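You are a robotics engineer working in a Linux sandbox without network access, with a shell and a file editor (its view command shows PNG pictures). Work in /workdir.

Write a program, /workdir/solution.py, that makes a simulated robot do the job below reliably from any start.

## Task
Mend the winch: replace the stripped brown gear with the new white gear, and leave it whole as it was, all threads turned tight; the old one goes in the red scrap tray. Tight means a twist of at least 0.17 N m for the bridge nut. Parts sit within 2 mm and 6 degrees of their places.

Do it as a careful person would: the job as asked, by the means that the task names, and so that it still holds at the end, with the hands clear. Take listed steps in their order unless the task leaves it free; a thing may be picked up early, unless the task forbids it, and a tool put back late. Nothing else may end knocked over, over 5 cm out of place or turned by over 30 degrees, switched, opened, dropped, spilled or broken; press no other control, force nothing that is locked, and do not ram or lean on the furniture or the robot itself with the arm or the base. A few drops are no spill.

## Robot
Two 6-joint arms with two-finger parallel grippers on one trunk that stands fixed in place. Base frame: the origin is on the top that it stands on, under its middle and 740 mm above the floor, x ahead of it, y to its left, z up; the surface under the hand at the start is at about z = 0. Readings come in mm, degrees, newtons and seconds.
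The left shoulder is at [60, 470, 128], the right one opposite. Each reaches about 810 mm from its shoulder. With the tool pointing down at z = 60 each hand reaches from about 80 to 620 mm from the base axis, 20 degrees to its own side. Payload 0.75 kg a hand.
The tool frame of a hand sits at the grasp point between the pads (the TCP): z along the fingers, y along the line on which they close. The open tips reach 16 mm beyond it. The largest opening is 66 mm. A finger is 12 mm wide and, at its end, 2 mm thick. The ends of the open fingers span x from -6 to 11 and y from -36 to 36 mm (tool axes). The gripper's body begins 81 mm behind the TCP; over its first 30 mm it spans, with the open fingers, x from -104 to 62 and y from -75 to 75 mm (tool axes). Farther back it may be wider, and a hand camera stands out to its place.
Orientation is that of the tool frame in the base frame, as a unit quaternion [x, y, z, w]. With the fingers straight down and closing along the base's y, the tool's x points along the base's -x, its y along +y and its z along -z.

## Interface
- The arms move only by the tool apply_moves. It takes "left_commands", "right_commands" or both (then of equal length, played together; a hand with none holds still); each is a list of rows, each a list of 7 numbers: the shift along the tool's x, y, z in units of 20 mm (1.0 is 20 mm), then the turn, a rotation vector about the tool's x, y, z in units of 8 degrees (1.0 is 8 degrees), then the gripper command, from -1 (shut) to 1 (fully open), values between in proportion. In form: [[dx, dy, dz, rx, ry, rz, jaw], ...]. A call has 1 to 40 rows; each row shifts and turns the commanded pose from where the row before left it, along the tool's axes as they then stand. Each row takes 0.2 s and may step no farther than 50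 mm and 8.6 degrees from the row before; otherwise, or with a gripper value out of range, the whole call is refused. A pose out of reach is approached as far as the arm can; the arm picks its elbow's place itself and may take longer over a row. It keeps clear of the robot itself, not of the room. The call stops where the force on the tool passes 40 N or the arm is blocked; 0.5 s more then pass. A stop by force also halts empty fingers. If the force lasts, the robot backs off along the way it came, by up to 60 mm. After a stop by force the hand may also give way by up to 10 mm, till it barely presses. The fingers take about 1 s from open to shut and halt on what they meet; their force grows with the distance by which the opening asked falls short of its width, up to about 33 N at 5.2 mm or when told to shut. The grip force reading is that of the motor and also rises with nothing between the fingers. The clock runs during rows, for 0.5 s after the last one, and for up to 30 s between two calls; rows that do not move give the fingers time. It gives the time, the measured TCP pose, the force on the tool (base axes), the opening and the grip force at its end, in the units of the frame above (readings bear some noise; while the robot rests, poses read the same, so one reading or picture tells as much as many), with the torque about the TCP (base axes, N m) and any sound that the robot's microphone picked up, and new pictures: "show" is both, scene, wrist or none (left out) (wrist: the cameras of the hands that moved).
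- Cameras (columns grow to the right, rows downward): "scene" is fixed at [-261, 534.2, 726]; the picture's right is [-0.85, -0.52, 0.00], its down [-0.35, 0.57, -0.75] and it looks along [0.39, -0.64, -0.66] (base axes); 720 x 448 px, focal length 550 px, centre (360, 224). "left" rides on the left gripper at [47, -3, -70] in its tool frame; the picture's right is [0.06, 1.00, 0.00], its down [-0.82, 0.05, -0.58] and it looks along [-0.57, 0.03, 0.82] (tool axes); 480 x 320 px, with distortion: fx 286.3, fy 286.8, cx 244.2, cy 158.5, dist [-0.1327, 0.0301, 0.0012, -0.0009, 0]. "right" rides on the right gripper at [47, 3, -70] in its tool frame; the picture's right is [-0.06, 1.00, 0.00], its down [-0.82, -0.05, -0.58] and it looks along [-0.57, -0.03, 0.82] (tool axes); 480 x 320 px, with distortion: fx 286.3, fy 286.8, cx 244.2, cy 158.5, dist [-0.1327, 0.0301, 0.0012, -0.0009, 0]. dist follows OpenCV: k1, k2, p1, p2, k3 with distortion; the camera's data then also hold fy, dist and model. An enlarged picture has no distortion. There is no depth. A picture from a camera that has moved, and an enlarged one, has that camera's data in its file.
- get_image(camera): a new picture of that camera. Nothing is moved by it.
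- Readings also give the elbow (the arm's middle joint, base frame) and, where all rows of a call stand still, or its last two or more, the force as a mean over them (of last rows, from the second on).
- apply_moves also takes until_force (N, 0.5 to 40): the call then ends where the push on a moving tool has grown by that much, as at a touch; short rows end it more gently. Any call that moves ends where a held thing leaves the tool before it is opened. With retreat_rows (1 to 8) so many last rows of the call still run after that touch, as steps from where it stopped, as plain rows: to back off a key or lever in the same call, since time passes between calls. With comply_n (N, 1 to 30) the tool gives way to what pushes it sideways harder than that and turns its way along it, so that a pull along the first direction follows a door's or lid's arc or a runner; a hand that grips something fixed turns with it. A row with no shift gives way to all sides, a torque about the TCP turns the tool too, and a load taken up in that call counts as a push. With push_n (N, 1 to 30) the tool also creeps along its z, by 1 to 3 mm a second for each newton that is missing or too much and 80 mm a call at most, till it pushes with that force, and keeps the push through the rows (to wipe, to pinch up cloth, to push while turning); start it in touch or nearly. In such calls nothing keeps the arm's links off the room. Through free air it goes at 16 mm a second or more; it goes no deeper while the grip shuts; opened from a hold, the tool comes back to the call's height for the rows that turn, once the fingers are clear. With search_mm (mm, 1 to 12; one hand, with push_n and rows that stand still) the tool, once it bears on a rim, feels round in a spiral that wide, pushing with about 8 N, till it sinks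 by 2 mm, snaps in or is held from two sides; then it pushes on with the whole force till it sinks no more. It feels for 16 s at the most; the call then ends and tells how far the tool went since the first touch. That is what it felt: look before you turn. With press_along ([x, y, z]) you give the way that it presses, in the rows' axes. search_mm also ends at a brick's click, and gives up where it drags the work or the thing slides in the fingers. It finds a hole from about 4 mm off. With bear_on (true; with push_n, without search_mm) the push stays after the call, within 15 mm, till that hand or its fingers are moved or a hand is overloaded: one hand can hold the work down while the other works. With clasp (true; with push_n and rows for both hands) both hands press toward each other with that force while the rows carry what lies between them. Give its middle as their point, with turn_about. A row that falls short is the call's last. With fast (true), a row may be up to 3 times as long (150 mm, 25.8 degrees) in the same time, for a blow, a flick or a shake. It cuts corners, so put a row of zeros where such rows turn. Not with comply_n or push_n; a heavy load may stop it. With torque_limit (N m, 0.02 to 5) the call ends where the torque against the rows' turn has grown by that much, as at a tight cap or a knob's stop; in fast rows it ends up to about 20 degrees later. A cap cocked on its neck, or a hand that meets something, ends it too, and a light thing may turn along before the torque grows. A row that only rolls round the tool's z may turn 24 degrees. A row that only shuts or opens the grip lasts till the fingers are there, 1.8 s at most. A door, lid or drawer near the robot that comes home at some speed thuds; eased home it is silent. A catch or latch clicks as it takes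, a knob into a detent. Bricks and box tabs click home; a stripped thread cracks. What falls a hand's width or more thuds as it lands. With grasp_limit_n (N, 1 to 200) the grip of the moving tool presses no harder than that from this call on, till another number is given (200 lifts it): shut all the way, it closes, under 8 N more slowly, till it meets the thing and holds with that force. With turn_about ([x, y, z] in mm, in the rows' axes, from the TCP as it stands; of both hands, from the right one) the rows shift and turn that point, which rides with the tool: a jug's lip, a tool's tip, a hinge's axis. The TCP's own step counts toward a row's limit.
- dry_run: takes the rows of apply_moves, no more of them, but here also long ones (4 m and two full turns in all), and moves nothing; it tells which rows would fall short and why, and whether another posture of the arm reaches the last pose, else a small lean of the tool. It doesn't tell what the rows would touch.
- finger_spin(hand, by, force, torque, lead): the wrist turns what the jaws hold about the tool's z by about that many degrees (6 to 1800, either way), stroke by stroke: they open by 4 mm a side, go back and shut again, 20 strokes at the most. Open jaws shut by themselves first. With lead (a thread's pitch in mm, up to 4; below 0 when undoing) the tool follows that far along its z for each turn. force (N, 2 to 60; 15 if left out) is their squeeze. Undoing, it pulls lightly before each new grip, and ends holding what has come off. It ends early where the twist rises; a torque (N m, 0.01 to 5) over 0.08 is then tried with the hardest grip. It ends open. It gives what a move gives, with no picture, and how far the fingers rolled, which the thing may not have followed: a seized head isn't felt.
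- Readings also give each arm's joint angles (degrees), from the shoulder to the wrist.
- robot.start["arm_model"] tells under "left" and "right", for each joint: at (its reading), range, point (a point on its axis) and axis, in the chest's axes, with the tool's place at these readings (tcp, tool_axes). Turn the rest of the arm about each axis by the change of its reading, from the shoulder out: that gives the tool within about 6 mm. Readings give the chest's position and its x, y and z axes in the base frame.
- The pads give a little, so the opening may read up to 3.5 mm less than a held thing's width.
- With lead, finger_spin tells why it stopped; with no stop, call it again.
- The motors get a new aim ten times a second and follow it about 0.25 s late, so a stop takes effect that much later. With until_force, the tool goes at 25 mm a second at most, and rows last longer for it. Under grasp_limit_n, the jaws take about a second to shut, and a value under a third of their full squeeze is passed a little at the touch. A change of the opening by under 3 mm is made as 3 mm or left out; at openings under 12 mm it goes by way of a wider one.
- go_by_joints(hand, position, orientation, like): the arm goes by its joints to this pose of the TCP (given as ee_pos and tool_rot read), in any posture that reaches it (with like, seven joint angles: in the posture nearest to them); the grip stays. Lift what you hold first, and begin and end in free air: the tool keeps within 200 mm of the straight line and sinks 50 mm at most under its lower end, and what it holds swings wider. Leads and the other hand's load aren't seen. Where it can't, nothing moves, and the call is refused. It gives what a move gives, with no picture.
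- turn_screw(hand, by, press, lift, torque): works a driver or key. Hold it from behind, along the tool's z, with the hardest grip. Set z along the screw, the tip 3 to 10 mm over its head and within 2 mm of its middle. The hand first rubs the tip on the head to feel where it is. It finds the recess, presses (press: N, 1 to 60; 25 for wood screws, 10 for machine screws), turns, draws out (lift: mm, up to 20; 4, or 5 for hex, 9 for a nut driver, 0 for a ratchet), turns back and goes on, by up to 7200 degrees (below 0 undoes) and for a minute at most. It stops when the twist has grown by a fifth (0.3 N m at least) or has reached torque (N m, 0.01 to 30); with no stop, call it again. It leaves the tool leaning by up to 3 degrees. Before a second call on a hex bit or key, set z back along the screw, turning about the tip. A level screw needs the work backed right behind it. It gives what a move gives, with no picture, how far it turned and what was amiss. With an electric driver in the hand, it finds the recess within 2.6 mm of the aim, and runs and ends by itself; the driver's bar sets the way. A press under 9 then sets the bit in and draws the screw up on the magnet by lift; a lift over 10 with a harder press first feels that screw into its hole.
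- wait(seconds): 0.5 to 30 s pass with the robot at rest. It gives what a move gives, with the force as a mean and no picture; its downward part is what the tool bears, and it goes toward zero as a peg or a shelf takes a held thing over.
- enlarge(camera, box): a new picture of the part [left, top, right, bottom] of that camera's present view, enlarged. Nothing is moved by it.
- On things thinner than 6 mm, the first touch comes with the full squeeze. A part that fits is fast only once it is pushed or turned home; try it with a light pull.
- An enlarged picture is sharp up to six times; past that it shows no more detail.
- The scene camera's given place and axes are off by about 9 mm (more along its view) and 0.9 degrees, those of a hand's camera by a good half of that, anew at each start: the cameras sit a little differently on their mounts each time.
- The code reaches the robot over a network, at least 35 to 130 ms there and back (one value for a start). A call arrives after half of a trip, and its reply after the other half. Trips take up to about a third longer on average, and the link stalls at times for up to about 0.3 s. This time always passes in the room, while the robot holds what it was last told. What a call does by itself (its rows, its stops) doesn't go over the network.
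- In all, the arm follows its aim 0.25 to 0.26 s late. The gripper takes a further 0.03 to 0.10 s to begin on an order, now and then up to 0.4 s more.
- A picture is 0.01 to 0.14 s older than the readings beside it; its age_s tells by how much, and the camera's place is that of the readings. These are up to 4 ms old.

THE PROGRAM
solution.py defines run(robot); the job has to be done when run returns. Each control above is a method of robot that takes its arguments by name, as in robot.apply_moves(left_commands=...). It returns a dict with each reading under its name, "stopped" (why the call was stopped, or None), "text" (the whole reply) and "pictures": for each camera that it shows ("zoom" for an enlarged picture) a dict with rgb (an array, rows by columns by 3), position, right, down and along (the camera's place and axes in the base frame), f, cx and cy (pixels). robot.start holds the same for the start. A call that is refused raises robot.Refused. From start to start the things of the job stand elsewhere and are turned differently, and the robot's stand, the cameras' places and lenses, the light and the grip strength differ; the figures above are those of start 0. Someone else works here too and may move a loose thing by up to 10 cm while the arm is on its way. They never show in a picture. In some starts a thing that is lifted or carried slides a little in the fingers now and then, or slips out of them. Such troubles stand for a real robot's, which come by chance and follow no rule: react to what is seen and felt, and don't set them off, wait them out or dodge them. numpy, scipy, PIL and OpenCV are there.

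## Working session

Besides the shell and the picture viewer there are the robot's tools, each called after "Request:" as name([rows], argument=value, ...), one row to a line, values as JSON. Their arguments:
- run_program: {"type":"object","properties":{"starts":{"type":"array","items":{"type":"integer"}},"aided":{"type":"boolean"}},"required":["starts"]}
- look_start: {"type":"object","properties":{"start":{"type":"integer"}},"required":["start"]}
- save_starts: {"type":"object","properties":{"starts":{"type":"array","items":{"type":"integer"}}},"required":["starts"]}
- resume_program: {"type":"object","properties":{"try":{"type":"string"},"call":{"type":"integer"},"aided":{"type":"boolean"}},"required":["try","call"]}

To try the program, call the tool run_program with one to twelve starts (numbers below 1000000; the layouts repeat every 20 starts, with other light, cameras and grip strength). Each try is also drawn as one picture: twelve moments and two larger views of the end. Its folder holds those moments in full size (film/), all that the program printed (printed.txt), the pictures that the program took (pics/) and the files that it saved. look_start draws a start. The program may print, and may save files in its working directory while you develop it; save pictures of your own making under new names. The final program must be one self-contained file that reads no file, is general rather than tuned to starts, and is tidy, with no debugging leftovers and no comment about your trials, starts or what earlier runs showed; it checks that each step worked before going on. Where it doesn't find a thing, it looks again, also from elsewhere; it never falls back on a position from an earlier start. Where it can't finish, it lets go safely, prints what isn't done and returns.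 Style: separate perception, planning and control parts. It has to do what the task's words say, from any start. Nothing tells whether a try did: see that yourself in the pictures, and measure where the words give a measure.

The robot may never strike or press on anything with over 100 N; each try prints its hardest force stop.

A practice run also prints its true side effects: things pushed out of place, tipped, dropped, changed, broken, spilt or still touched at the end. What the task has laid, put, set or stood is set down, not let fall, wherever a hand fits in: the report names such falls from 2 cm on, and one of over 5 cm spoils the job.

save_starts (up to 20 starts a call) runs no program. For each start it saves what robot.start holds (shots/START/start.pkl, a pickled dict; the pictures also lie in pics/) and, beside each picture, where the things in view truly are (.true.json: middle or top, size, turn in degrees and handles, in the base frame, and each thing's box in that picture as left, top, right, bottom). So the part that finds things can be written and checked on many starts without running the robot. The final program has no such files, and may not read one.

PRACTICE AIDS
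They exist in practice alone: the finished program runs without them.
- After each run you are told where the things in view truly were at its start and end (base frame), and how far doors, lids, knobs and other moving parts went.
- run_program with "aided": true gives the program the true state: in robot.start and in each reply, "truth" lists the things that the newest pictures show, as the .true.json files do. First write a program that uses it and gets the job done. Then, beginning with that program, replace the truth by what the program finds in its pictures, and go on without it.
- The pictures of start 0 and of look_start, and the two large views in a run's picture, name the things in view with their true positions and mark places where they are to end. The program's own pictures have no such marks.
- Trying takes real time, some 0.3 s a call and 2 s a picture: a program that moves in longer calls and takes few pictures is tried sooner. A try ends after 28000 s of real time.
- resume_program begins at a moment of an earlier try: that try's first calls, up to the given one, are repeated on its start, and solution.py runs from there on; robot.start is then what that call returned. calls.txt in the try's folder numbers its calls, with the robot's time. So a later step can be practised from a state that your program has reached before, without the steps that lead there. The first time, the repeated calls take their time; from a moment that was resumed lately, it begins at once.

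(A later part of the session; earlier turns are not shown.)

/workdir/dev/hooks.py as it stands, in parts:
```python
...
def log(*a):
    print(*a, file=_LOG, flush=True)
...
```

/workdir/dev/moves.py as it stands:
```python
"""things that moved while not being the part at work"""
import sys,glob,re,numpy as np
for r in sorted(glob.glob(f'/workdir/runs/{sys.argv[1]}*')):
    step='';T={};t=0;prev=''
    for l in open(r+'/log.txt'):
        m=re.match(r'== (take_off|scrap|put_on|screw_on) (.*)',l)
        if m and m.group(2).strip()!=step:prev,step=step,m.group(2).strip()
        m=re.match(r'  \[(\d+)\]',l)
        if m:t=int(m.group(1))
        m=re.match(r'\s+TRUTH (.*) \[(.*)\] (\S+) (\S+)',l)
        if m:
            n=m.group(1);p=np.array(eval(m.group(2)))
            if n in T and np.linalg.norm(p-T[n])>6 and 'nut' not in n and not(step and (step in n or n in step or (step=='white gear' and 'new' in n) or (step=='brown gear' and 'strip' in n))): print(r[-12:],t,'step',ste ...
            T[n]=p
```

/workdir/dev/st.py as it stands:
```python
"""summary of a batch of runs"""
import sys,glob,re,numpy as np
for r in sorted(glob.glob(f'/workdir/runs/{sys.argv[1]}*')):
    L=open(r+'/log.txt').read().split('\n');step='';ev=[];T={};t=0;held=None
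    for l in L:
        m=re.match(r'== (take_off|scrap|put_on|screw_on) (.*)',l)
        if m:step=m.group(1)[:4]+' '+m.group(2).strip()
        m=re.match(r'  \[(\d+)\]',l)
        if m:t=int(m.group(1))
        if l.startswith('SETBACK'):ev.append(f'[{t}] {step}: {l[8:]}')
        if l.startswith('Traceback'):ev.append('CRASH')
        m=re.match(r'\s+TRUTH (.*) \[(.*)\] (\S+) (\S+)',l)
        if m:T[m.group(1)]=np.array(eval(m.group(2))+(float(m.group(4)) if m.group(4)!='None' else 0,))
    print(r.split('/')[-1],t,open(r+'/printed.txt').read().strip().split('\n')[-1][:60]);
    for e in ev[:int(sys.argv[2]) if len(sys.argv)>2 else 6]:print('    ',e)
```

```bash
cd /workdir; python3 dev/st.py 028 3; python3 dev/moves.py 028; grep -B12 -m2 "SETBACK" runs/028_start121/log.txt | grep -v "fit#" | cut -c1-420 | tail -24
```

```text
028_start112 992 The winch is mended.
     [662] scre near nut: the near nut does not take its thread
028_start113 522 Not done: scrap the brown gear, put on the white gear, put o
     [466] scra brown gear: the brown gear is not seen where it should be
     [474] scra brown gear: the brown gear is not seen where it should be
     [481] scra brown gear: the brown gear is not seen where it should be
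028_start114 971 The winch is mended.
028_start115 1081 The winch is mended.
028_start116 1095 The winch is mended.
     [574] put_ red gear: the red gear is not seen where it should be
028_start117 1030 The winch is mended.
028_start118 1011 The winch is mended.
028_start119 1005 The winch is mended.
     [592] put_ bridge: the bridge slipped out of the fingers
028_start120 1087 The winch is mended.
028_start121 510 Setback: the right arm did not get through
     [425] scra brown gear: the brown gear does not come to stand where it should
     [431] scra brown gear: the right arm did not get through
     [460] scra brown gear: the right arm did not get through
028_start122 1153 The winch is mended.
     [875] scre far nut: the far nut does not take its thread
     [904] scre far nut: the far nut does not take its thread
028_start123 1155 The winch is mended.
     [892] scre far nut: the far nut does not take its thread
     [921] scre far nut: the far nut does not take its thread
== set_down 
      TRUTH stripped brown gear [296.0, -1.0, 70.0] -118.0 0
  [421] r tool [298.4   0.1  89.5] tilt [-0.   0.1] yaw 63.3 lag [-1.8 -1.5 -2.8 -0.3  0.3  0.1] F [-2.3 -3.6  2. ] M [ 0.02 -0.13 -0.02] w 12.9 33.1 
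      TRUTH stripped brown gear [298.0, 1.0, 36.0] -118.0 0
  [424] r tool [300.1   2.1  56.3] tilt [ 0. -0.] yaw 62.9 lag [ 0.3 -0.8  0.1 -0.2  0.2 -0. ] F [1.7 1.8 2.6] M [-0.15  0.05  0.13] w 12.9 32.8 
      TRUTH stripped brown gear [296.0, -1.0, 35.0] -118.0 1
  [425] r tool [298.9   0.2  55.3] tilt [-0.6  0.3] yaw 62.9 lag [-0.8 -2.6 27.1 -0.8  0.5 -0.3] F [ -5.9 -11.4  -1.9] M [ 0.12 -0.05 -0.01] w 12.9 32.6 stopped in row 3 (right hand): the force on the tool changed by as much as was asked; the commanded pose now lies on the row's line, as far along as the tool got stopped in row 3 (right hand): the force on the tool changed by as much as was asked; the commanded pose 
SETBACK the brown gear does not come to stand where it should
CHECKPOINT setback206 call 206 real 507s
== back_off
      TRUTH stripped brown gear [298.0, 2.0, 134.0] -118.0 1
  [429] r tool [299.9   3.  153.7] tilt [-0.2  0.1] yaw 62.7 lag [-0.5  1.1  1.2 -0.1  0.1  0. ] F [ -8.4 -17.2  -5.7] M [ 0.1  -0.05 -0.03] w 12.9 33.2 
== scrap brown gear
== set_down 
      TRUTH stripped brown gear [139.0, 84.0, 134.0] -100.0 1
  [431] r tool [141.6  82.4 154.2] tilt [ 0.6 -0.5] yaw 81.5 lag [ 29.8 -15.5  45.1  -1.2  -0.4  -3.4] F [ -1.2 -11.9  -3.3] M [0.12 0.05 0.19] w 12.9 33.2  right hand out of reach, approached as far as the arm can: row 8 (row 8: the arm is stretched; short by 10.0 mm and 1.0 degrees)
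SETBACK the right arm did not get through
```

```bash
cd /workdir && grep -B22 -m2 "SETBACK" runs/028_start113/log.txt | cut -c1-170 | tail -34; tail -5 runs/027_start112/calls.txt; ls runs/027_start112 runs/027_start112/pics | tail -12
```

```text
      TRUTH stripped brown gear [162.0, 33.0, 20.0] -102.0 0
  [453] r tool [164.   32.6  36.5] tilt [-0.4  0.1] yaw 78.3 lag [ 1.8  2.3 18.1  0.7 -0.3 -0.2] F [ -0.7 -10.2  -1.3] M [0.18 0.09 0.  ] w 12.8 33.0 stopped in row 11 (r
      TRUTH stripped brown gear [162.0, 34.0, 20.0] -102.0 0
  [455] r tool [164.1  34.3  36.7] tilt [0.1 0. ] yaw 78.2 lag [ 0.1  1.7  0.2  0.5 -0.1 -0.1] F [1.4 8.8 0.6] M [-0.19 -0.02  0.  ] w 33.9 0.1 
  [457] r tool [164.4  36.8  74.4] tilt [ 1.3 -0.1] yaw 78.1 lag [ -0.5  -2.4 -10.7  -1.    0.1  -0.1] F [ 0.2  5.3 -3.4] M [ 0.06 -0.09 -0.04] w 33.9 0.1 
    fit#45 sight_winch n=0 sup=0.00 [0. 0. 0. 0. 0. 0.] sd [2.5 2.5 2.5 0.8 0.8 0.8]
    fit#45 fit_part n=158 sup=0.84 [ 0.4  2.1  0.4  1.  -0.6 -0. ] sd [0.11 0.16 0.37 0.25 0.21 1.5 ]
  [462] r tool [ 228.3 -402.1  318.7] tilt [1.4 0. ] yaw 89.9 lag [-1.5 -2.8 -5.5  1.3  1.  -0. ] F [ 1.7  1.6 -1.1] M [ 0.04  0.05 -0.03] w 33.9 0.0 
== take_hold brown gear 
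  [463] l tool [228.2 398.8 324.8] tilt [-0.7 -0.6] yaw -89.7 lag [-2.2  0.6 -2.9 -0.8  0.3  0.2] F [0.6 0.1 1.1] M [-0.04  0.03 -0.04] w 36.3 0.1 
  [466] l tool [164.7  34.6 150.1] tilt [-0.   0.1] yaw -76.6 lag [ 0.6  2.5 -1.7  0.4 -0.1  0.1] F [-2.9 12.6 -3.4] M [-0.08 -0.08 -0.07] w 36.3 0.1 
    fit#46 sight_winch n=70 sup=0.93 [ 1.1 -0.9 -0.6 -0.2  0.2 -0.3] sd [1.36 1.6  1.48 0.25 0.39 0.5 ]
    fit#46 fit_part n=158 sup=0.53 [-3.2  2.8  0.9  0.2 -0.9 -0. ] sd [0.32 0.39 1.27 0.44 0.45 1.5 ]
   places brown gear 1 [(0.84, array([164.,  34.]))]
    fit#46 fit_part n=158 sup=0.46 [-2.3  5.3  3.5  0.5 -0.6 -0. ] sd [0.29 0.44 1.38 0.5  0.49 3.  ]
SETBACK the brown gear is not seen where it should be
CHECKPOINT setback216 call 216 real 528s
== back_off
== locate brown gear
== inspect brown gear 
== back_off
  [468] l tool [164.1  35.1 150.8] tilt [ 0.1 -0. ] yaw -76.4 lag [ 0.5  2.  -1.4  0.4 -0.1  0.1] F [-2.6  7.3 -1.3] M [ 0.12 -0.04 -0.07] w 66.0 0.1 
  [470] l tool [157.5  61.8 148.3] tilt [-0.1 -0.1] yaw -76.5 lag [-2.1 -3.2 -6.1  0.7 -0.2  0. ] F [  2.9 -12.1   1.4] M [ 0.11 -0.02  0.09] w 66.0 0.1 
    fit#47 sight_winch n=196 sup=0.84 [ 0.7 -0.2  0.   0.1  0.1  0. ] sd [1.1  0.98 1.29 0.2  0.33 0.23]
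    fit#47 fit_part n=158 sup=0.80 [-1.  -4.2 -0.7 -0.3  0.2 -0. ] sd [0.23 0.33 0.92 0.4  0.35 1.5 ]
== scrap brown gear
== take_hold brown gear 
  [472] l tool [156.9  62.5 148.5] tilt [-0.1 -0.1] yaw -76.7 lag [-2.2 -2.7 -6.1  0.8 -0.1 -0.1] F [ 0.5 -7.5  0. ] M [-0.09 -0.1   0.11] w 36.1 0.0 
  [474] l tool [163.4  31.3 148.3] tilt [0.1 0.2] yaw -76.6 lag [ 1.5  1.2 -1.9  0.4 -0.1  0.3] F [-2.6 13.  -2.8] M [-0.13 -0.11 -0.07] w 36.1 0.1 
    fit#48 sight_winch n=59 sup=0.86 [ 1.1  0.3 -0.9  0.1  0.1 -0.2] sd [1.77 1.7  2.03 0.42 0.46 0.54]
    fit#48 fit_part n=158 sup=0.54 [ 3.2  2.8  0.3 -0.1 -0.   0. ] sd [0.32 0.29 1.19 0.46 0.42 1.5 ]
   places brown gear 1 [(0.83, array([164.,  31.]))]
    fit#48 fit_part n=154 sup=0.53 [ 2.7  2.2  0.4 -0.4 -0.5  0. ] sd [0.34 0.33 1.38 0.55 0.46 3.  ]
SETBACK the brown gear is not seen where it should be
265 560.1 s apply_moves
266 563.4 s apply_moves
267 565.0 s apply_moves
268 566.7 s apply_moves
269 570.8 s apply_moves
299_right.json
299_right.png
302_right.json
302_right.png
303_right.json
303_right.png
304_right.json
304_right.png
306_right.json
306_right.png
312_right.json
312_right.png
```

```bash
cd /workdir && grep -B16 -A3 "passes\|force.* 40\|over 40" runs/028_start116/log.txt | cut -c1-330 | head -40; grep -B10 -m1 SETBACK runs/028_start116/log.txt | cut -c1-200
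```

```text
      TRUTH bridge nut0 [137.0, 35.0, 99.0] -17.0 2
  [695] l tool [141.5  30.3 111.5] tilt [0.7 0.2] yaw 50.2 lag [ 0.4 -1.  -0.2 -0.1 -0.1 -0.4] F [-0.6 -1.9  3.8] M [0.11 0.07 0.08] w 23.5 32.8 
    fit#111 <genexpr> n=52 sup=0.85 [-0.2  0.  -0.1 -0.   0.   0. ] sd [0.18 0.11 0.35 0.29 0.28 0.5 ]
    fit#111 <genexpr> n=45 sup=0.84 [  0.8  -0.4  -3.   -0.3 -17.3   0. ] sd [0.2  0.15 0.38 0.87 0.86 1.  ]
    fit#111 sight_winch n=102 sup=0.99 [-0.1 -0.6  0.1  0.3 -0.   0.2] sd [0.14 0.88 0.34 0.59 0.13 0.22]
      TRUTH bridge nut0 [136.0, 36.0, 99.0] -17.0 2
  [697] l tool [140.6  30.7 111.4] tilt [1.1 0.1] yaw 50.2 lag [ 0.1 -0.7 -0.5  0.3 -0.2 -0.4] F [ 0.1 -1.6  3.4] M [0.12 0.06 0.14] w 23.5 33.3 
    fit#112 <genexpr> n=52 sup=0.85 [-0.2  0.  -0.  -0.   0.   0. ] sd [0.18 0.11 0.35 0.29 0.28 0.5 ]
    fit#112 <genexpr> n=45 sup=0.89 [  0.8  -0.3  -3.   -0.5 -17.6  -0. ] sd [0.2  0.15 0.38 0.86 0.86 1.  ]
    fit#112 sight_winch n=102 sup=0.97 [ 0.1 -0.7  0.   0.4 -0.   0.1] sd [0.15 0.89 0.34 0.59 0.13 0.22]
      TRUTH bridge nut0 [135.0, 35.0, 98.0] -16.0 2
  [699] l tool [139.8  29.8 110.2] tilt [1.1 0.1] yaw 50.3 lag [-0.5 -1.3 -1.8  0.4 -0.1 -0.4] F [-0.9  1.9  2.3] M [-0.11  0.03  0.1 ] w 23.5 32.9 
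    fit#113 <genexpr> n=52 sup=0.83 [-0.2 -0.  -0.1 -0.   0.   0. ] sd [0.18 0.11 0.35 0.29 0.28 0.5 ]
    fit#113 <genexpr> n=45 sup=0.89 [  0.7  -0.4  -2.9  -0.5 -17.6  -0. ] sd [0.2  0.15 0.38 0.86 0.85 1.  ]
    fit#113 sight_winch n=106 sup=0.97 [ 0.1  0.4  0.  -0.3  0.  -0.1] sd [0.13 0.44 0.31 0.32 0.12 0.17]
      TRUTH bridge nut0 [135.0, 36.0, 93.0] -11.0 0
  [700] l tool [139.4  30.8 105.9] tilt [1.4 0.2] yaw 50.3 lag [ 0.8 -0.2 10.8  0.9 -0.1 -0.2] F [ 0.2 -3.  -1.6] M [-0.01  0.06 -0.03] w 24.1 32.9 stopped in row 3 (left hand): the force on the tool passed its limit at 40 N (the readings are from after the stop); the commanded pose is now the measured one stops so far: 1, the h
    fit#114 <genexpr> n=54 sup=0.89 [-1.   0.  -0.   0.   0.1  0. ] sd [0.18 0.1  0.34 0.29 0.28 0.5 ]
    fit#114 <genexpr> n=46 sup=0.93 [  0.   -0.3  -2.9  -0.5 -18.2  -0. ] sd [0.2  0.14 0.38 0.82 0.84 1.  ]
    fit#114 sight_winch n=107 sup=0.87 [ 0.1  0.2 -0.   0.2  0.   0. ] sd [0.13 0.52 0.31 0.38 0.12 0.18]
--
      TRUTH bridge nut1 [136.0, -136.0, 100.0] 151.0 2
  [909] r tool [ 141.9 -142.   113.6] tilt [-0.   0.6] yaw -163.7 lag [0.4 0.2 6.1 0.5 0.2 0.1] F [0.2 1.8 3.5] M [-0.09  0.09 -0.09] w 23.2 33.2  stops so far: 1, the hardest at 40 N
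    fit#123 <genexpr> n=51 sup=0.78 [-0.1 -0.1  0.1 -0.   0.   0. ] sd [0.21 0.12 0.38 0.29 0.28 0.5 ]
    fit#123 <genexpr> n=51 sup=0.78 [-0.1 -0.2  0.1  0.  -0.   0. ] sd [0.31 0.15 0.52 0.82 0.85 0.99]
    fit#123 sight_winch n=195 sup=0.88 [-0.1 -0.  -0.  -0.1  0.   0.1] sd [0.2  0.18 0.2  0.13 0.21 0.1 ]
      TRUTH bridge nut1 [135.0, -136.0, 100.0] 151.0 2
  [911] r tool [ 141.1 -141.9  113.3] tilt [-0.1  0.5] yaw -163.7 lag [-0.6 -0.2  5.9  0.4  0.1  0.1] F [-0.9  1.6  2.9] M [-0.07  0.05 -0.15] w 23.2 33.1  stops so far: 1, the hardest at 40 N
    fit#124 <genexpr> n=51 sup=0.78 [-0.1 -0.1  0.1 -0.   0.   0. ] sd [0.21 0.12 0.38 0.29 0.28 0.5 ]
    fit#124 <genexpr> n=51 sup=0.78 [-0.2 -0.1  0.2  0.1 -0.   0. ] sd [0.31 0.15 0.52 0.82 0.84 0.99]
    fit#124 sight_winch n=188 sup=0.94 [ 0.2  0.1  0.  -0.  -0.2 -0. ] sd [0.2  0.18 0.2  0.14 0.23 0.1 ]
      TRUTH bridge nut1 [136.0, -136.0, 100.0] 150.0 2
  [913] r tool [ 142.4 -141.7  113.2] tilt [0.1 0.5] yaw -163.9 lag [ 0.2 -0.2  5.8  0.5  0.2 -0.1] F [-0.9  2.2  2.3] M [-0.05  0.1  -0.18] w 23.2 33.1  stops so far: 1, the hardest at 40 N
    fit#125 <genexpr> n=51 sup=0.76 [-0.1 -0.1  0.1  0.   0.   0. ] sd [0.21 0.12 0.38 0.29 0.28 0.5 ]
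    fit#125 <genexpr> n=51 sup=0.76 [-0.1 -0.1  0.1  0.1 -0.   0. ] sd [0.32 0.15 0.53 0.82 0.85 0.99]
    fit#125 sight_winch n=196 sup=0.90 [ 0.2  0.1 -0.2 -0.  -0.1 -0. ] sd [0.19 0.18 0.2  0.13 0.21 0.1 ]
      TRUTH bridge nut1 [135.0, -136.0, 94.0] 152.0 0
  [915] r tool [ 142.1 -141.1  106.7] tilt [0.1 0.5] yaw -163.9 lag [ 2.2  0.1 16.1  0.5  0.1 -0.3] F [ 0.6  1.  -2.8] M [0.08 0.   0.  ] w 23.2 32.8 stopped in row 5 (right hand): the force on the tool changed by as much as was asked; the commanded pose now lies on the row's line, as far along as the tool got stops so far: 1, t
    fit#126 <genexpr> n=52 sup=0.60 [-1.  -0.2 -0.2 -0.   0.1  0. ] sd [0.28 0.12 0.43 0.29 0.29 0.5 ]
    fit#126 <genexpr> n=52 sup=0.69 [-0.9 -0.1 -0.5  0.4  2.8  0. ] sd [0.51 0.17 0.76 0.84 1.13 0.99]
== take_hold red gear 
  [568] r tool [141.1 -53.4 106.1] tilt [ 0.5 -0.4] yaw 90.3 lag [-0.5 -1.2 -8.1 -1.1  0.1  0.1] F [ 0.2  2.5 -4.1] M [0.   0.14 0.01] w 43.8 0.1 
  [572] r tool [ 276.3 -360.4  151.5] tilt [ 0.8 -0.3] yaw 26.7 lag [-0.7  2.1 -0.2  0.9  0.3  0.6] F [5.9 4.3 2.3] M [ 0.12 -0.09  0.03] w 43.8 0.1 
    fit#76 sight_winch n=0 sup=0.00 [0. 0. 0. 0. 0. 0.] sd [2.5 2.5 2.5 0.8 0.8 0.8]
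    fit#76 fit_part n=150 sup=0.76 [ 2.3  2.3 -1.6 -0.3  0.1  0. ] sd [0.17 0.24 0.94 0.48 0.54 1.5 ]
      TRUTH red gear [194.0, -361.0, 21.0] -156.0 0
  [574] r tool [ 279.8 -360.9   89.2] tilt [-0.  -0.1] yaw 26.7 lag [-0.8  3.7  2.5  1.  -0.2  0.3] F [1.  0.7 4.7] M [ 0.    0.13 -0.05] w 43.8 0.1 
    fit#77 sight_winch n=0 sup=0.00 [0. 0. 0. 0. 0. 0.] sd [2.5 2.5 2.5 0.8 0.8 0.8]
    fit#77 fit_part n=152 sup=0.02 [ 0.4 -0.3 -0.   0.  -0.  -0. ] sd [0.79 0.9  1.8  0.68 0.69 1.5 ]
   places red gear 1 []
SETBACK the red gear is not seen where it should be
```

```bash
cd /workdir && for s in 112 122 123; do echo "--- $s"; grep -B19 "SETBACK" runs/028_start$s/log.txt | grep -v "sight_winch" | cut -c1-165 | sed 's/lag \[[^]]*\]//' | head -19; done
```

```text
--- 112
    fit#109 <genexpr> n=51 sup=0.73 [-0.4 -0.1  0.4  0.   0.   0. ] sd [0.21 0.11 0.35 0.29 0.28 0.5 ]
    fit#109 <genexpr> n=51 sup=0.76 [-0.5 -0.2  0.4  0.2  1.4  0. ] sd [0.32 0.13 0.48 0.77 0.86 1.  ]
      TRUTH bridge nut0 [187.0, -14.0, 98.0] 149.0 1
  [649] r tool [190.4  -9.7 111.8] tilt [-0.2 -0.3] yaw -165.9  F [-0.8  0.1  2.6] M [-0.08  0.08 -0.12] w 23.2 32.8 
    fit#110 <genexpr> n=52 sup=0.63 [-0.3 -0.1  0.2 -0.   0.1  0. ] sd [0.23 0.11 0.36 0.29 0.29 0.5 ]
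    fit#110 <genexpr> n=51 sup=0.73 [-0.2 -0.2  0.1  0.3  1.8  0. ] sd [0.37 0.13 0.55 0.75 0.96 1.  ]
      TRUTH bridge nut0 [185.0, -14.0, 94.0] 149.0 6
  [651] r tool [189.4  -9.7 108.6] tilt [-0.1 -0.4] yaw -165.9  F [ 0.2 -0.6  0. ] M [ 0.12 -0.11 -0.02] w 23.2 33.0 stopped in ro
    fit#111 <genexpr> n=51 sup=0.47 [-0.4 -0.2 -0.8 -0.  -0.   0. ] sd [0.34 0.13 0.45 0.3  0.3  0.5 ]
    fit#111 <genexpr> n=52 sup=0.65 [-0.7 -0.2 -1.1  0.1  7.8  0. ] sd [0.46 0.13 0.66 0.77 0.91 0.99]
   gap 7.0 [0.1 0.4] 7.7
  [652] r tool [189.7  -9.6 108.4] tilt [-0.1 -0.3] yaw -165.9  F [-0.5  1.   4.9] M [-0.28  0.   -0.08] w 23.2 32.7 
      TRUTH bridge nut0 [185.0, -14.0, 94.0] -91.0 6
  [661] r tool [188.1  -8.8 108.1] tilt [-0.2 -0.8] yaw -45.0  F [-0.4 -1.3  2.5] M [ 0.04 -0.14  0.11] w 23.2 32.8 
      TRUTH bridge nut0 [184.0, -17.0, 100.0] -91.0 6
  [662] r tool [187.2 -11.4 113.3] tilt [-1.2 -0.4] yaw -45.3  F [-1.6 -5.9 -4.4] M [ 0.11 -0.01  0.13] w 23.2 33.4 
SETBACK the near nut does not take its thread
--- 122
    fit#123 <genexpr> n=52 sup=0.77 [-0.4 -0.1  0.6  0.1  0.4  0. ] sd [0.38 0.15 0.6  0.81 1.   1.  ]
      TRUTH bridge nut1 [186.0, -87.0, 100.0] 147.0 2
  [861] r tool [189.8 -86.6 115.8] tilt [-0.1  0.9] yaw -168.9  F [-0.9  0.5  3.7] M [-0.06  0.09 -0.15] w 23.2 33.2 
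    fit#124 <genexpr> n=52 sup=0.81 [-0.4 -0.1  0.5  0.   0.   0. ] sd [0.22 0.12 0.39 0.29 0.28 0.5 ]
    fit#124 <genexpr> n=53 sup=0.81 [-0.6 -0.2  0.8  0.1  0.2  0. ] sd [0.32 0.14 0.53 0.81 0.88 1.  ]
      TRUTH bridge nut1 [184.0, -88.0, 94.0] 147.0 7
  [863] r tool [188.9 -87.7 110.7] tilt [-0.6  1.2] yaw -168.8  F [-2.6 -4.  -1.4] M [ 0.14 -0.03  0.05] w 23.2 33.0 stopped in ro
    fit#125 <genexpr> n=51 sup=0.53 [-0.   0.  -0.2 -0.  -0.  -0. ] sd [0.31 0.14 0.46 0.3  0.29 0.5 ]
    fit#125 <genexpr> n=51 sup=0.63 [-0.8 -0.1  0.2 -0.1  7.7  0. ] sd [0.49 0.16 0.77 0.83 1.04 1.  ]
   gap 7.6 [-0.4 -1.4] 0.3
      TRUTH bridge nut1 [184.0, -87.0, 94.0] 147.0 7
  [864] r tool [189.4 -86.8 110.5] tilt [-0.3  1.2] yaw -168.7  F [-1.2 -0.9  2.4] M [-0.13 -0.03 -0.06] w 23.2 32.7 
      TRUTH bridge nut1 [185.0, -87.0, 94.0] -92.0 11
  [874] r tool [189.5 -86.6 110.1] tilt [-0.   1.3] yaw -47.6  F [-0.5 -1.6  2.8] M [ 0.   -0.08  0.16] w 23.2 32.9 
      TRUTH bridge nut1 [184.0, -90.0, 99.0] -93.0 10
  [875] r tool [189.  -89.7 115.4] tilt [-1.4  1.6] yaw -48.3  F [ 0.5 -1.2 -5.4] M [0.16 0.   0.12] w 23.2 32.9 
SETBACK the far nut does not take its thread
--
    fit#127 <genexpr> n=45 sup=0.67 [ 0.6  0.  -0.7  0.  -0.  -0. ] sd [0.23 0.15 0.4  0.3  0.29 0.5 ]
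--- 123
    fit#130 <genexpr> n=51 sup=0.67 [-0.  -0.   0.3  0.   0.   0. ] sd [0.27 0.13 0.44 0.29 0.29 0.5 ]
    fit#130 <genexpr> n=51 sup=0.65 [ 0.5 -0.1 -0.3  0.2  1.7  0. ] sd [0.54 0.16 0.76 0.81 1.14 1.  ]
      TRUTH bridge nut1 [236.0, -135.0, 99.0] 138.0 2
  [878] r tool [ 236.3 -137.2  111.3] tilt [0.4 0.6] yaw -177.8  F [0.4 0.8 4.1] M [-0.06  0.09 -0.11] w 23.2 33.0 
    fit#131 <genexpr> n=51 sup=0.69 [-0.  -0.   0.3  0.   0.   0. ] sd [0.26 0.12 0.43 0.29 0.29 0.5 ]
    fit#131 <genexpr> n=51 sup=0.71 [ 0.1 -0.   0.3  0.3  0.9  0. ] sd [0.48 0.15 0.69 0.8  1.07 1.  ]
      TRUTH bridge nut1 [235.0, -136.0, 94.0] 137.0 6
  [879] r tool [ 235.3 -138.3  107.1] tilt [0.3 0.5] yaw -177.8  F [-1.2 -2.9 -2.5] M [ 0.2  -0.03 -0.08] w 23.2 32.9 stopped in r
    fit#132 <genexpr> n=50 sup=0.38 [-0.  -0.1 -0.2 -0.   0.   0. ] sd [0.42 0.16 0.57 0.3  0.3  0.5 ]
    fit#132 <genexpr> n=52 sup=0.60 [-0.9 -0.1  0.8 -0.   6.7  0. ] sd [1.03 0.18 1.45 0.84 1.63 0.99]
   gap 6.3 [-0.5 -0.5] 0.2
  [881] r tool [ 235.4 -138.3  106.9] tilt [0.3 0.6] yaw -177.8  F [-2.  -1.   3.7] M [-0.13  0.05 -0.04] w 23.2 33.4 
      TRUTH bridge nut1 [234.0, -137.0, 94.0] -103.0 9
  [890] r tool [ 235.  -137.5  106.8] tilt [-0.2  1. ] yaw -57.4  F [-0.6 -1.7  2.3] M [-0.07  0.04  0.1 ] w 23.2 33.1 
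      TRUTH bridge nut1 [234.0, -138.0, 100.0] -103.0 8
  [892] r tool [ 234.1 -138.9  112.4] tilt [-1.3  1.5] yaw -57.6  F [-1.3 -1.2 -4.7] M [ 0.1  -0.09  0.05] w 23.2 32.9 
SETBACK the far nut does not take its thread
--
    fit#133 <genexpr> n=50 sup=0.90 [-0.7 -0.1  0.7  0.2  5.2 -0. ] sd [0.32 0.15 0.53 0.8  0.85 0.99]
```

```bash
cd /workdir && cat > dev/nutp.py <<'EOF'
import sys,glob,re,numpy as np
np.set_printoptions(precision=1,suppress=True)
rows={}
for r in sorted(sum((glob.glob(f'/workdir/runs/{a}*') for a in sys.argv[1:]),[])):
    L=open(r+'/log.txt').read().split('\n');T={};first={};step='';hist=[];cur=None
    for i,l in enumerate(L):
        m=re.match(r'== (take_off|scrap|put_on|screw_on) (.*)',l)
        if m:step=m.group(2).strip()
        m=re.match(r'\s+TRUTH (.*) \[(.*)\] (\S+) (\S+)',l)
        if m:
            p=np.array(eval(m.group(2)));first.setdefault(m.group(1),p)
            key={'near nut':'nut','far nut':'nut','bridge':'bearing','drum':'drum'}.get(step,step)
            if key and key in m.group(1):cur=(p,float(m.group(4)))
        m=re.match(r'  \[(\d+)\] (.) tool \[(.*?)\] tilt \[(.*?)\] yaw (\S+)',l)
        if m:hist.append((m.group(2),np.array(m.group(3).split(),float),float(m.group(5)),cur,int(m.group(1))))
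        if l.startswith('== offer'):pend=True
        if l.startswith('   gap') and pend:
            pend=False;g=first['green gear'][:2]
            seat=g+[0,{'near nut':86,'far nut':-86,'white gear':40,'red gear':-40,'drum':-40}.get(step,0)]
            a,b=hist[-2],hist[-1];y=np.radians(a[2]);R=np.array([[np.cos(y),np.sin(y)],[-np.sin(y),np.cos(y)]])
            nxt=next((x for x in L[i:] if x.startswith(('SETBACK','== run_down','CHECKPOINT'))),'')
            rows.setdefault('nut' if 'nut' in step else step,[]).append((r[-11:],a[0],a[2],R@(a[3][0][:2]-seat),R@(b[3][0][:2]-seat),a[3][1],b[3][1],nxt.startswith('SETBACK'),l.split()[1],a[3][0][2]-b[3][0][2]))
for k,v in rows.items():
    print(k,len(v),'before',np.mean([x[3] for x in v],0),np.std([x[3] for x in v],0),'after',np.mean([x[4] for x in v],0),'tilt',np.mean([x[5] for x in v]).round(1),np.mean([x[6] for x in v]).round(1),'fail',sum(x[7] for x in v))
for x in rows['nut']:
    if x[6]>2 or x[7]:print(*x)
EOF
python3 dev/nutp.py 026 028
```

```text
white gear 21 before [ 0.1 -0.4] [0.6 0.5] after [-0.1 -0. ] tilt 1.2 0.8 fail 0
green gear 21 before [ 0.2 -0.2] [0.4 0.5] after [0. 0.] tilt 1.3 1.0 fail 0
red gear 21 before [-0.3 -0.1] [0.5 0.5] after [-0.1 -0. ] tilt 0.8 0.7 fail 0
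bridge 21 before [ 0.2 -0.2] [0.5 0.7] after [ 0.  -0.1] tilt 0.5 1.7 fail 0
nut 49 before [-0.4 -0.1] [0.9 0.7] after [0.1 0. ] tilt 2.9 2.1 fail 7
drum 21 before [ 0.  -0.4] [0.5 0.5] after [ 0.  -0.3] tilt 1.1 1.1 fail 0
26_start100 l 49.5 [1.5 1.3] [ 1.4 -0.1] 17.0 17.0 True 9.1 3.0
26_start100 l 49.8 [2.2 0.5] [ 1.4 -0.1] 17.0 18.0 True 8.9 2.0
26_start100 l 49.7 [ 2.1 -0.9] [ 1.3 -1.5] 16.0 16.0 False 9.5 1.0
28_start112 r -165.9 [-1.9  0.5] [0. 0.] 1.0 6.0 True 7.0 4.0
28_start122 r -168.9 [-0.8  1.2] [1.4 1.8] 2.0 7.0 True 7.6 6.0
28_start122 r -168.4 [0. 0.] [0.2 1. ] 28.0 28.0 True 11.3 0.0
28_start123 r -177.8 [-1. -1.] [0. 0.] 2.0 6.0 True 6.3 5.0
28_start123 r -178.0 [-2.   0.1] [ 1. -0.] 2.0 7.0 True 5.8 5.0
```

```bash
cd /workdir && ls runs/028_start121/film | head -3; python3 - <<'EOF'
import cv2,glob,numpy as np
f=sorted(glob.glob('/workdir/runs/028_start121/film/*.png'))
ims=[cv2.imread(x) for x in (f[2],f[8],f[9],f[10])]
print(ims[0].shape)
cv2.imwrite('/workdir/pics/m.png',np.vstack([np.hstack(ims[:2]),np.hstack(ims[2:])]))
EOF
```

```text
00_0s.png
01_40s.png
02_64s.png
(400, 640, 3)
```

View /workdir/pics/m.png

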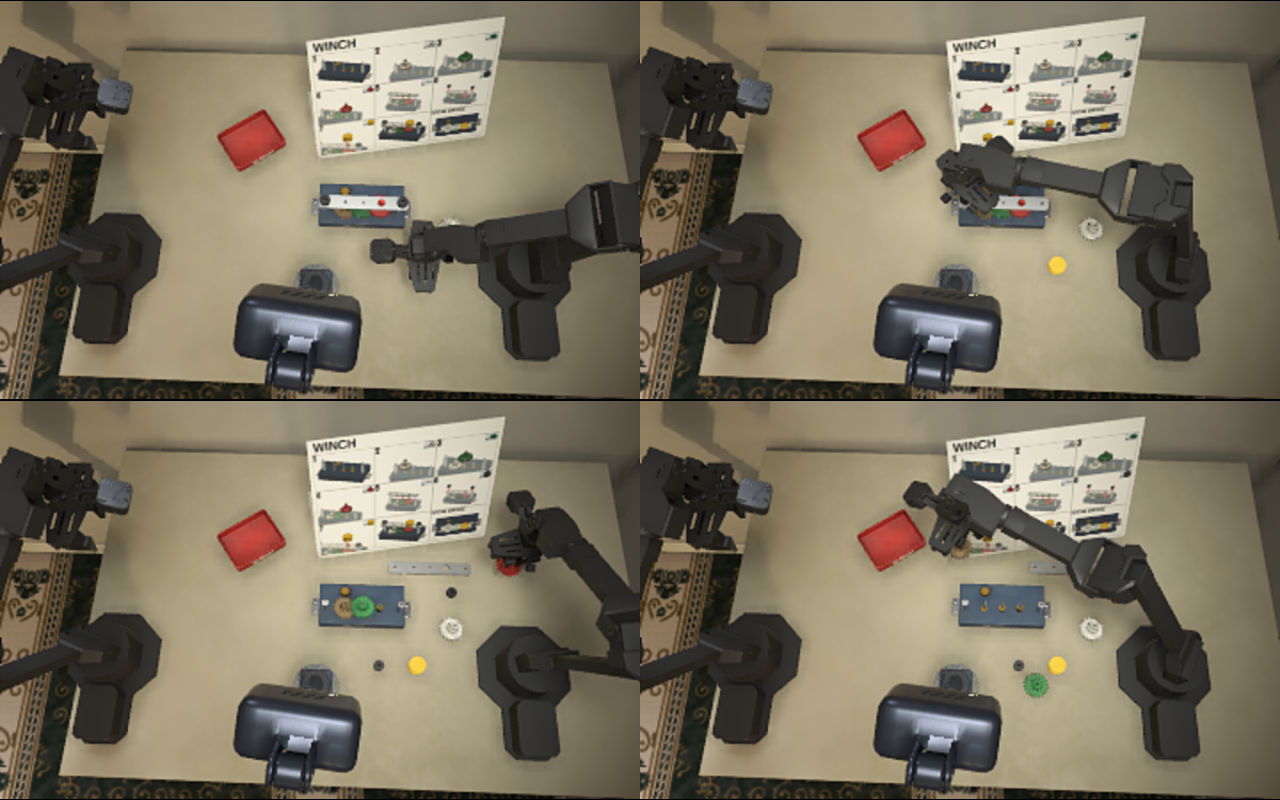

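```bash
cd /workdir && grep -A48 "== put_on green" runs/026_start100/log.txt | grep -v "sight_winch" | sed 's/lag \[[^]]*\]//; s/ sd .*//; s/ M \[[^]]*\]//' | cut -c1-130 | sed -n 8,44p; grep -B12 -A8 SETBACK runs/028_start119/log.txt | grep -v "fit#" | sed 's/lag \[[^]]*\]//; s/ M \[[^]]*\]//' | cut -c1-190
```

```text
      TRUTH bridge nut0 [215.0, -277.0, 8.0] 4.0 0
  [525] r tool [  20.7 -151.    51.6] tilt [0.  0.1] yaw 96.9  F [-1.9  1.8  4. ] w 36.5 0.3 
    fit#70 fit_part n=134 sup=0.87 [ 0.2  0.1  0.2 -0.1 -0.1 -0. ]
  [527] r tool [  21.5 -151.5   37.3] tilt [ 0.3 -0. ] yaw 97.1  F [-1.2  1.2  3.3] w 36.5 0.0 
   miss [-0.3  0.1 -0.4]
  [528] r tool [  21.8 -153.    35.6] tilt [-0.4 -0.1] yaw 97.5  F [-0.9 -3.2  1.5] w 12.7 33.0 
== lift green gear
      TRUTH green gear [19.0, -143.0, 27.0] -84.0 0
  [530] r tool [  21.5 -153.8   46.8] tilt [-0.5 -0. ] yaw 98.0  F [-1.5 -0.7 -6.2] w 12.7 33.0 
    fit#71 <genexpr> n=71 sup=0.76 [ 0.2 -0.3 -0.6  0.2  0.1  0.1]
    fit#71 <genexpr> n=75 sup=0.73 [-0.8 -0.2  1.   0.6  5.   0. ]
== slide_on
== offer 
      TRUTH green gear [134.0, -49.0, 105.0] -91.0 1
      TRUTH bridge nut0 [109.0, 170.0, 8.0] -128.0 0
  [533] r tool [135.3 -60.2 134.1] tilt [0.7 0.1] yaw 90.6  F [-1.   2.5  3.7] w 12.7 33.1 
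    fit#72 <genexpr> n=74 sup=0.54 [ 1.   0.  -0.2  0.   0.1 -0. ]
    fit#72 <genexpr> n=75 sup=0.85 [ 0.1 -0.   7.1  0.5  0.2  0. ]
      TRUTH green gear [135.0, -50.0, 99.0] -91.0 2
  [535] r tool [136.3 -60.9 128.5] tilt [0.8 0.7] yaw 90.7  F [-0.5  0.1  3.1] w 12.7 33.2 
    fit#73 <genexpr> n=75 sup=0.85 [-0.  -0.   0.1  0.   0.   0. ]
    fit#73 <genexpr> n=75 sup=0.85 [-0.  -0.   0.1  0.1  0.1 -0. ]
      TRUTH green gear [136.0, -52.0, 97.0] -92.0 2
  [536] r tool [137.3 -62.9 126.9] tilt [0.3 0.8] yaw 90.2  F [-1.1 -2.5  1.6] w 12.7 32.6 
    fit#74 <genexpr> n=75 sup=0.88 [-0.1 -0.   0.2  0.1  0.  -0. ]
    fit#74 <genexpr> n=75 sup=0.87 [-0.1  0.   0.2  0.2  0.  -0. ]
      TRUTH green gear [134.0, -50.0, 98.0] -92.0 2
  [538] r tool [135.9 -61.2 126.9] tilt [0.7 0.7] yaw 90.4  F [-2.  -1.4  1.3] w 12.7 33.0 
    fit#75 <genexpr> n=75 sup=0.87 [-0.1 -0.   0.2  0.   0.   0. ]
    fit#75 <genexpr> n=75 sup=0.87 [-0.1 -0.   0.2  0.1  0.1 -0. ]
      TRUTH green gear [135.0, -50.0, 80.0] -92.0 3
  [541] r tool [136.  -60.2 109.3] tilt [0.6 0.7] yaw 90.3  F [ 0.   0.2 -0.9] w 12.7 33.1 stopped in row 10 (right hand): the for
    fit#76 <genexpr> n=76 sup=0.63 [ 0.8 -0.1 -0.9  0.1  0.1  0. ]
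    fit#76 <genexpr> n=77 sup=0.78 [-1.  -0.1  1.2  0.5  5.7  0. ]
   miss [-0.1  0.7  0.2]
  [589] r tool [  92.2 -167.2   16.5] tilt [-0.3  0.1] yaw 89.7  F [1.  0.3 4.1] w 29.2 33.2 
== lift bridge
      TRUTH bearing bridge [89.0, -171.0, 15.0] -90.0 0
  [590] r tool [  92.1 -167.6   27.8] tilt [-0.7  0.2] yaw 89.7  F [-0.6 -0.4 -7.2] w 29.2 33.1 
== slide_on
== offer 
      TRUTH bearing bridge [90.0, -170.0, 4.0] -89.0 0
  [592] r tool [  92.  -165.8  145.1] tilt [-0.6  0.4] yaw 89.5  F [-0.1  3.4  1.5] w 0.0 24.9 stopped in row 5 (right hand): the held thing left the tool; the commanded pose is now the meas
SETBACK the bridge slipped out of the fingers
CHECKPOINT setback276 call 276 real 686s
== back_off
== locate bridge
== inspect bridge 
== back_off
  [594] r tool [  91.9 -166.4  145.1] tilt [-0.8  0.4] yaw 89.5  F [-0.7  0.5  0.6] w 66.0 0.1 
  [596] r tool [  92.6 -164.5  150.3] tilt [ 0.2 -0.1] yaw 89.5  F [ 0.4 -6.5 -2.3] w 66.0 0.2 
```

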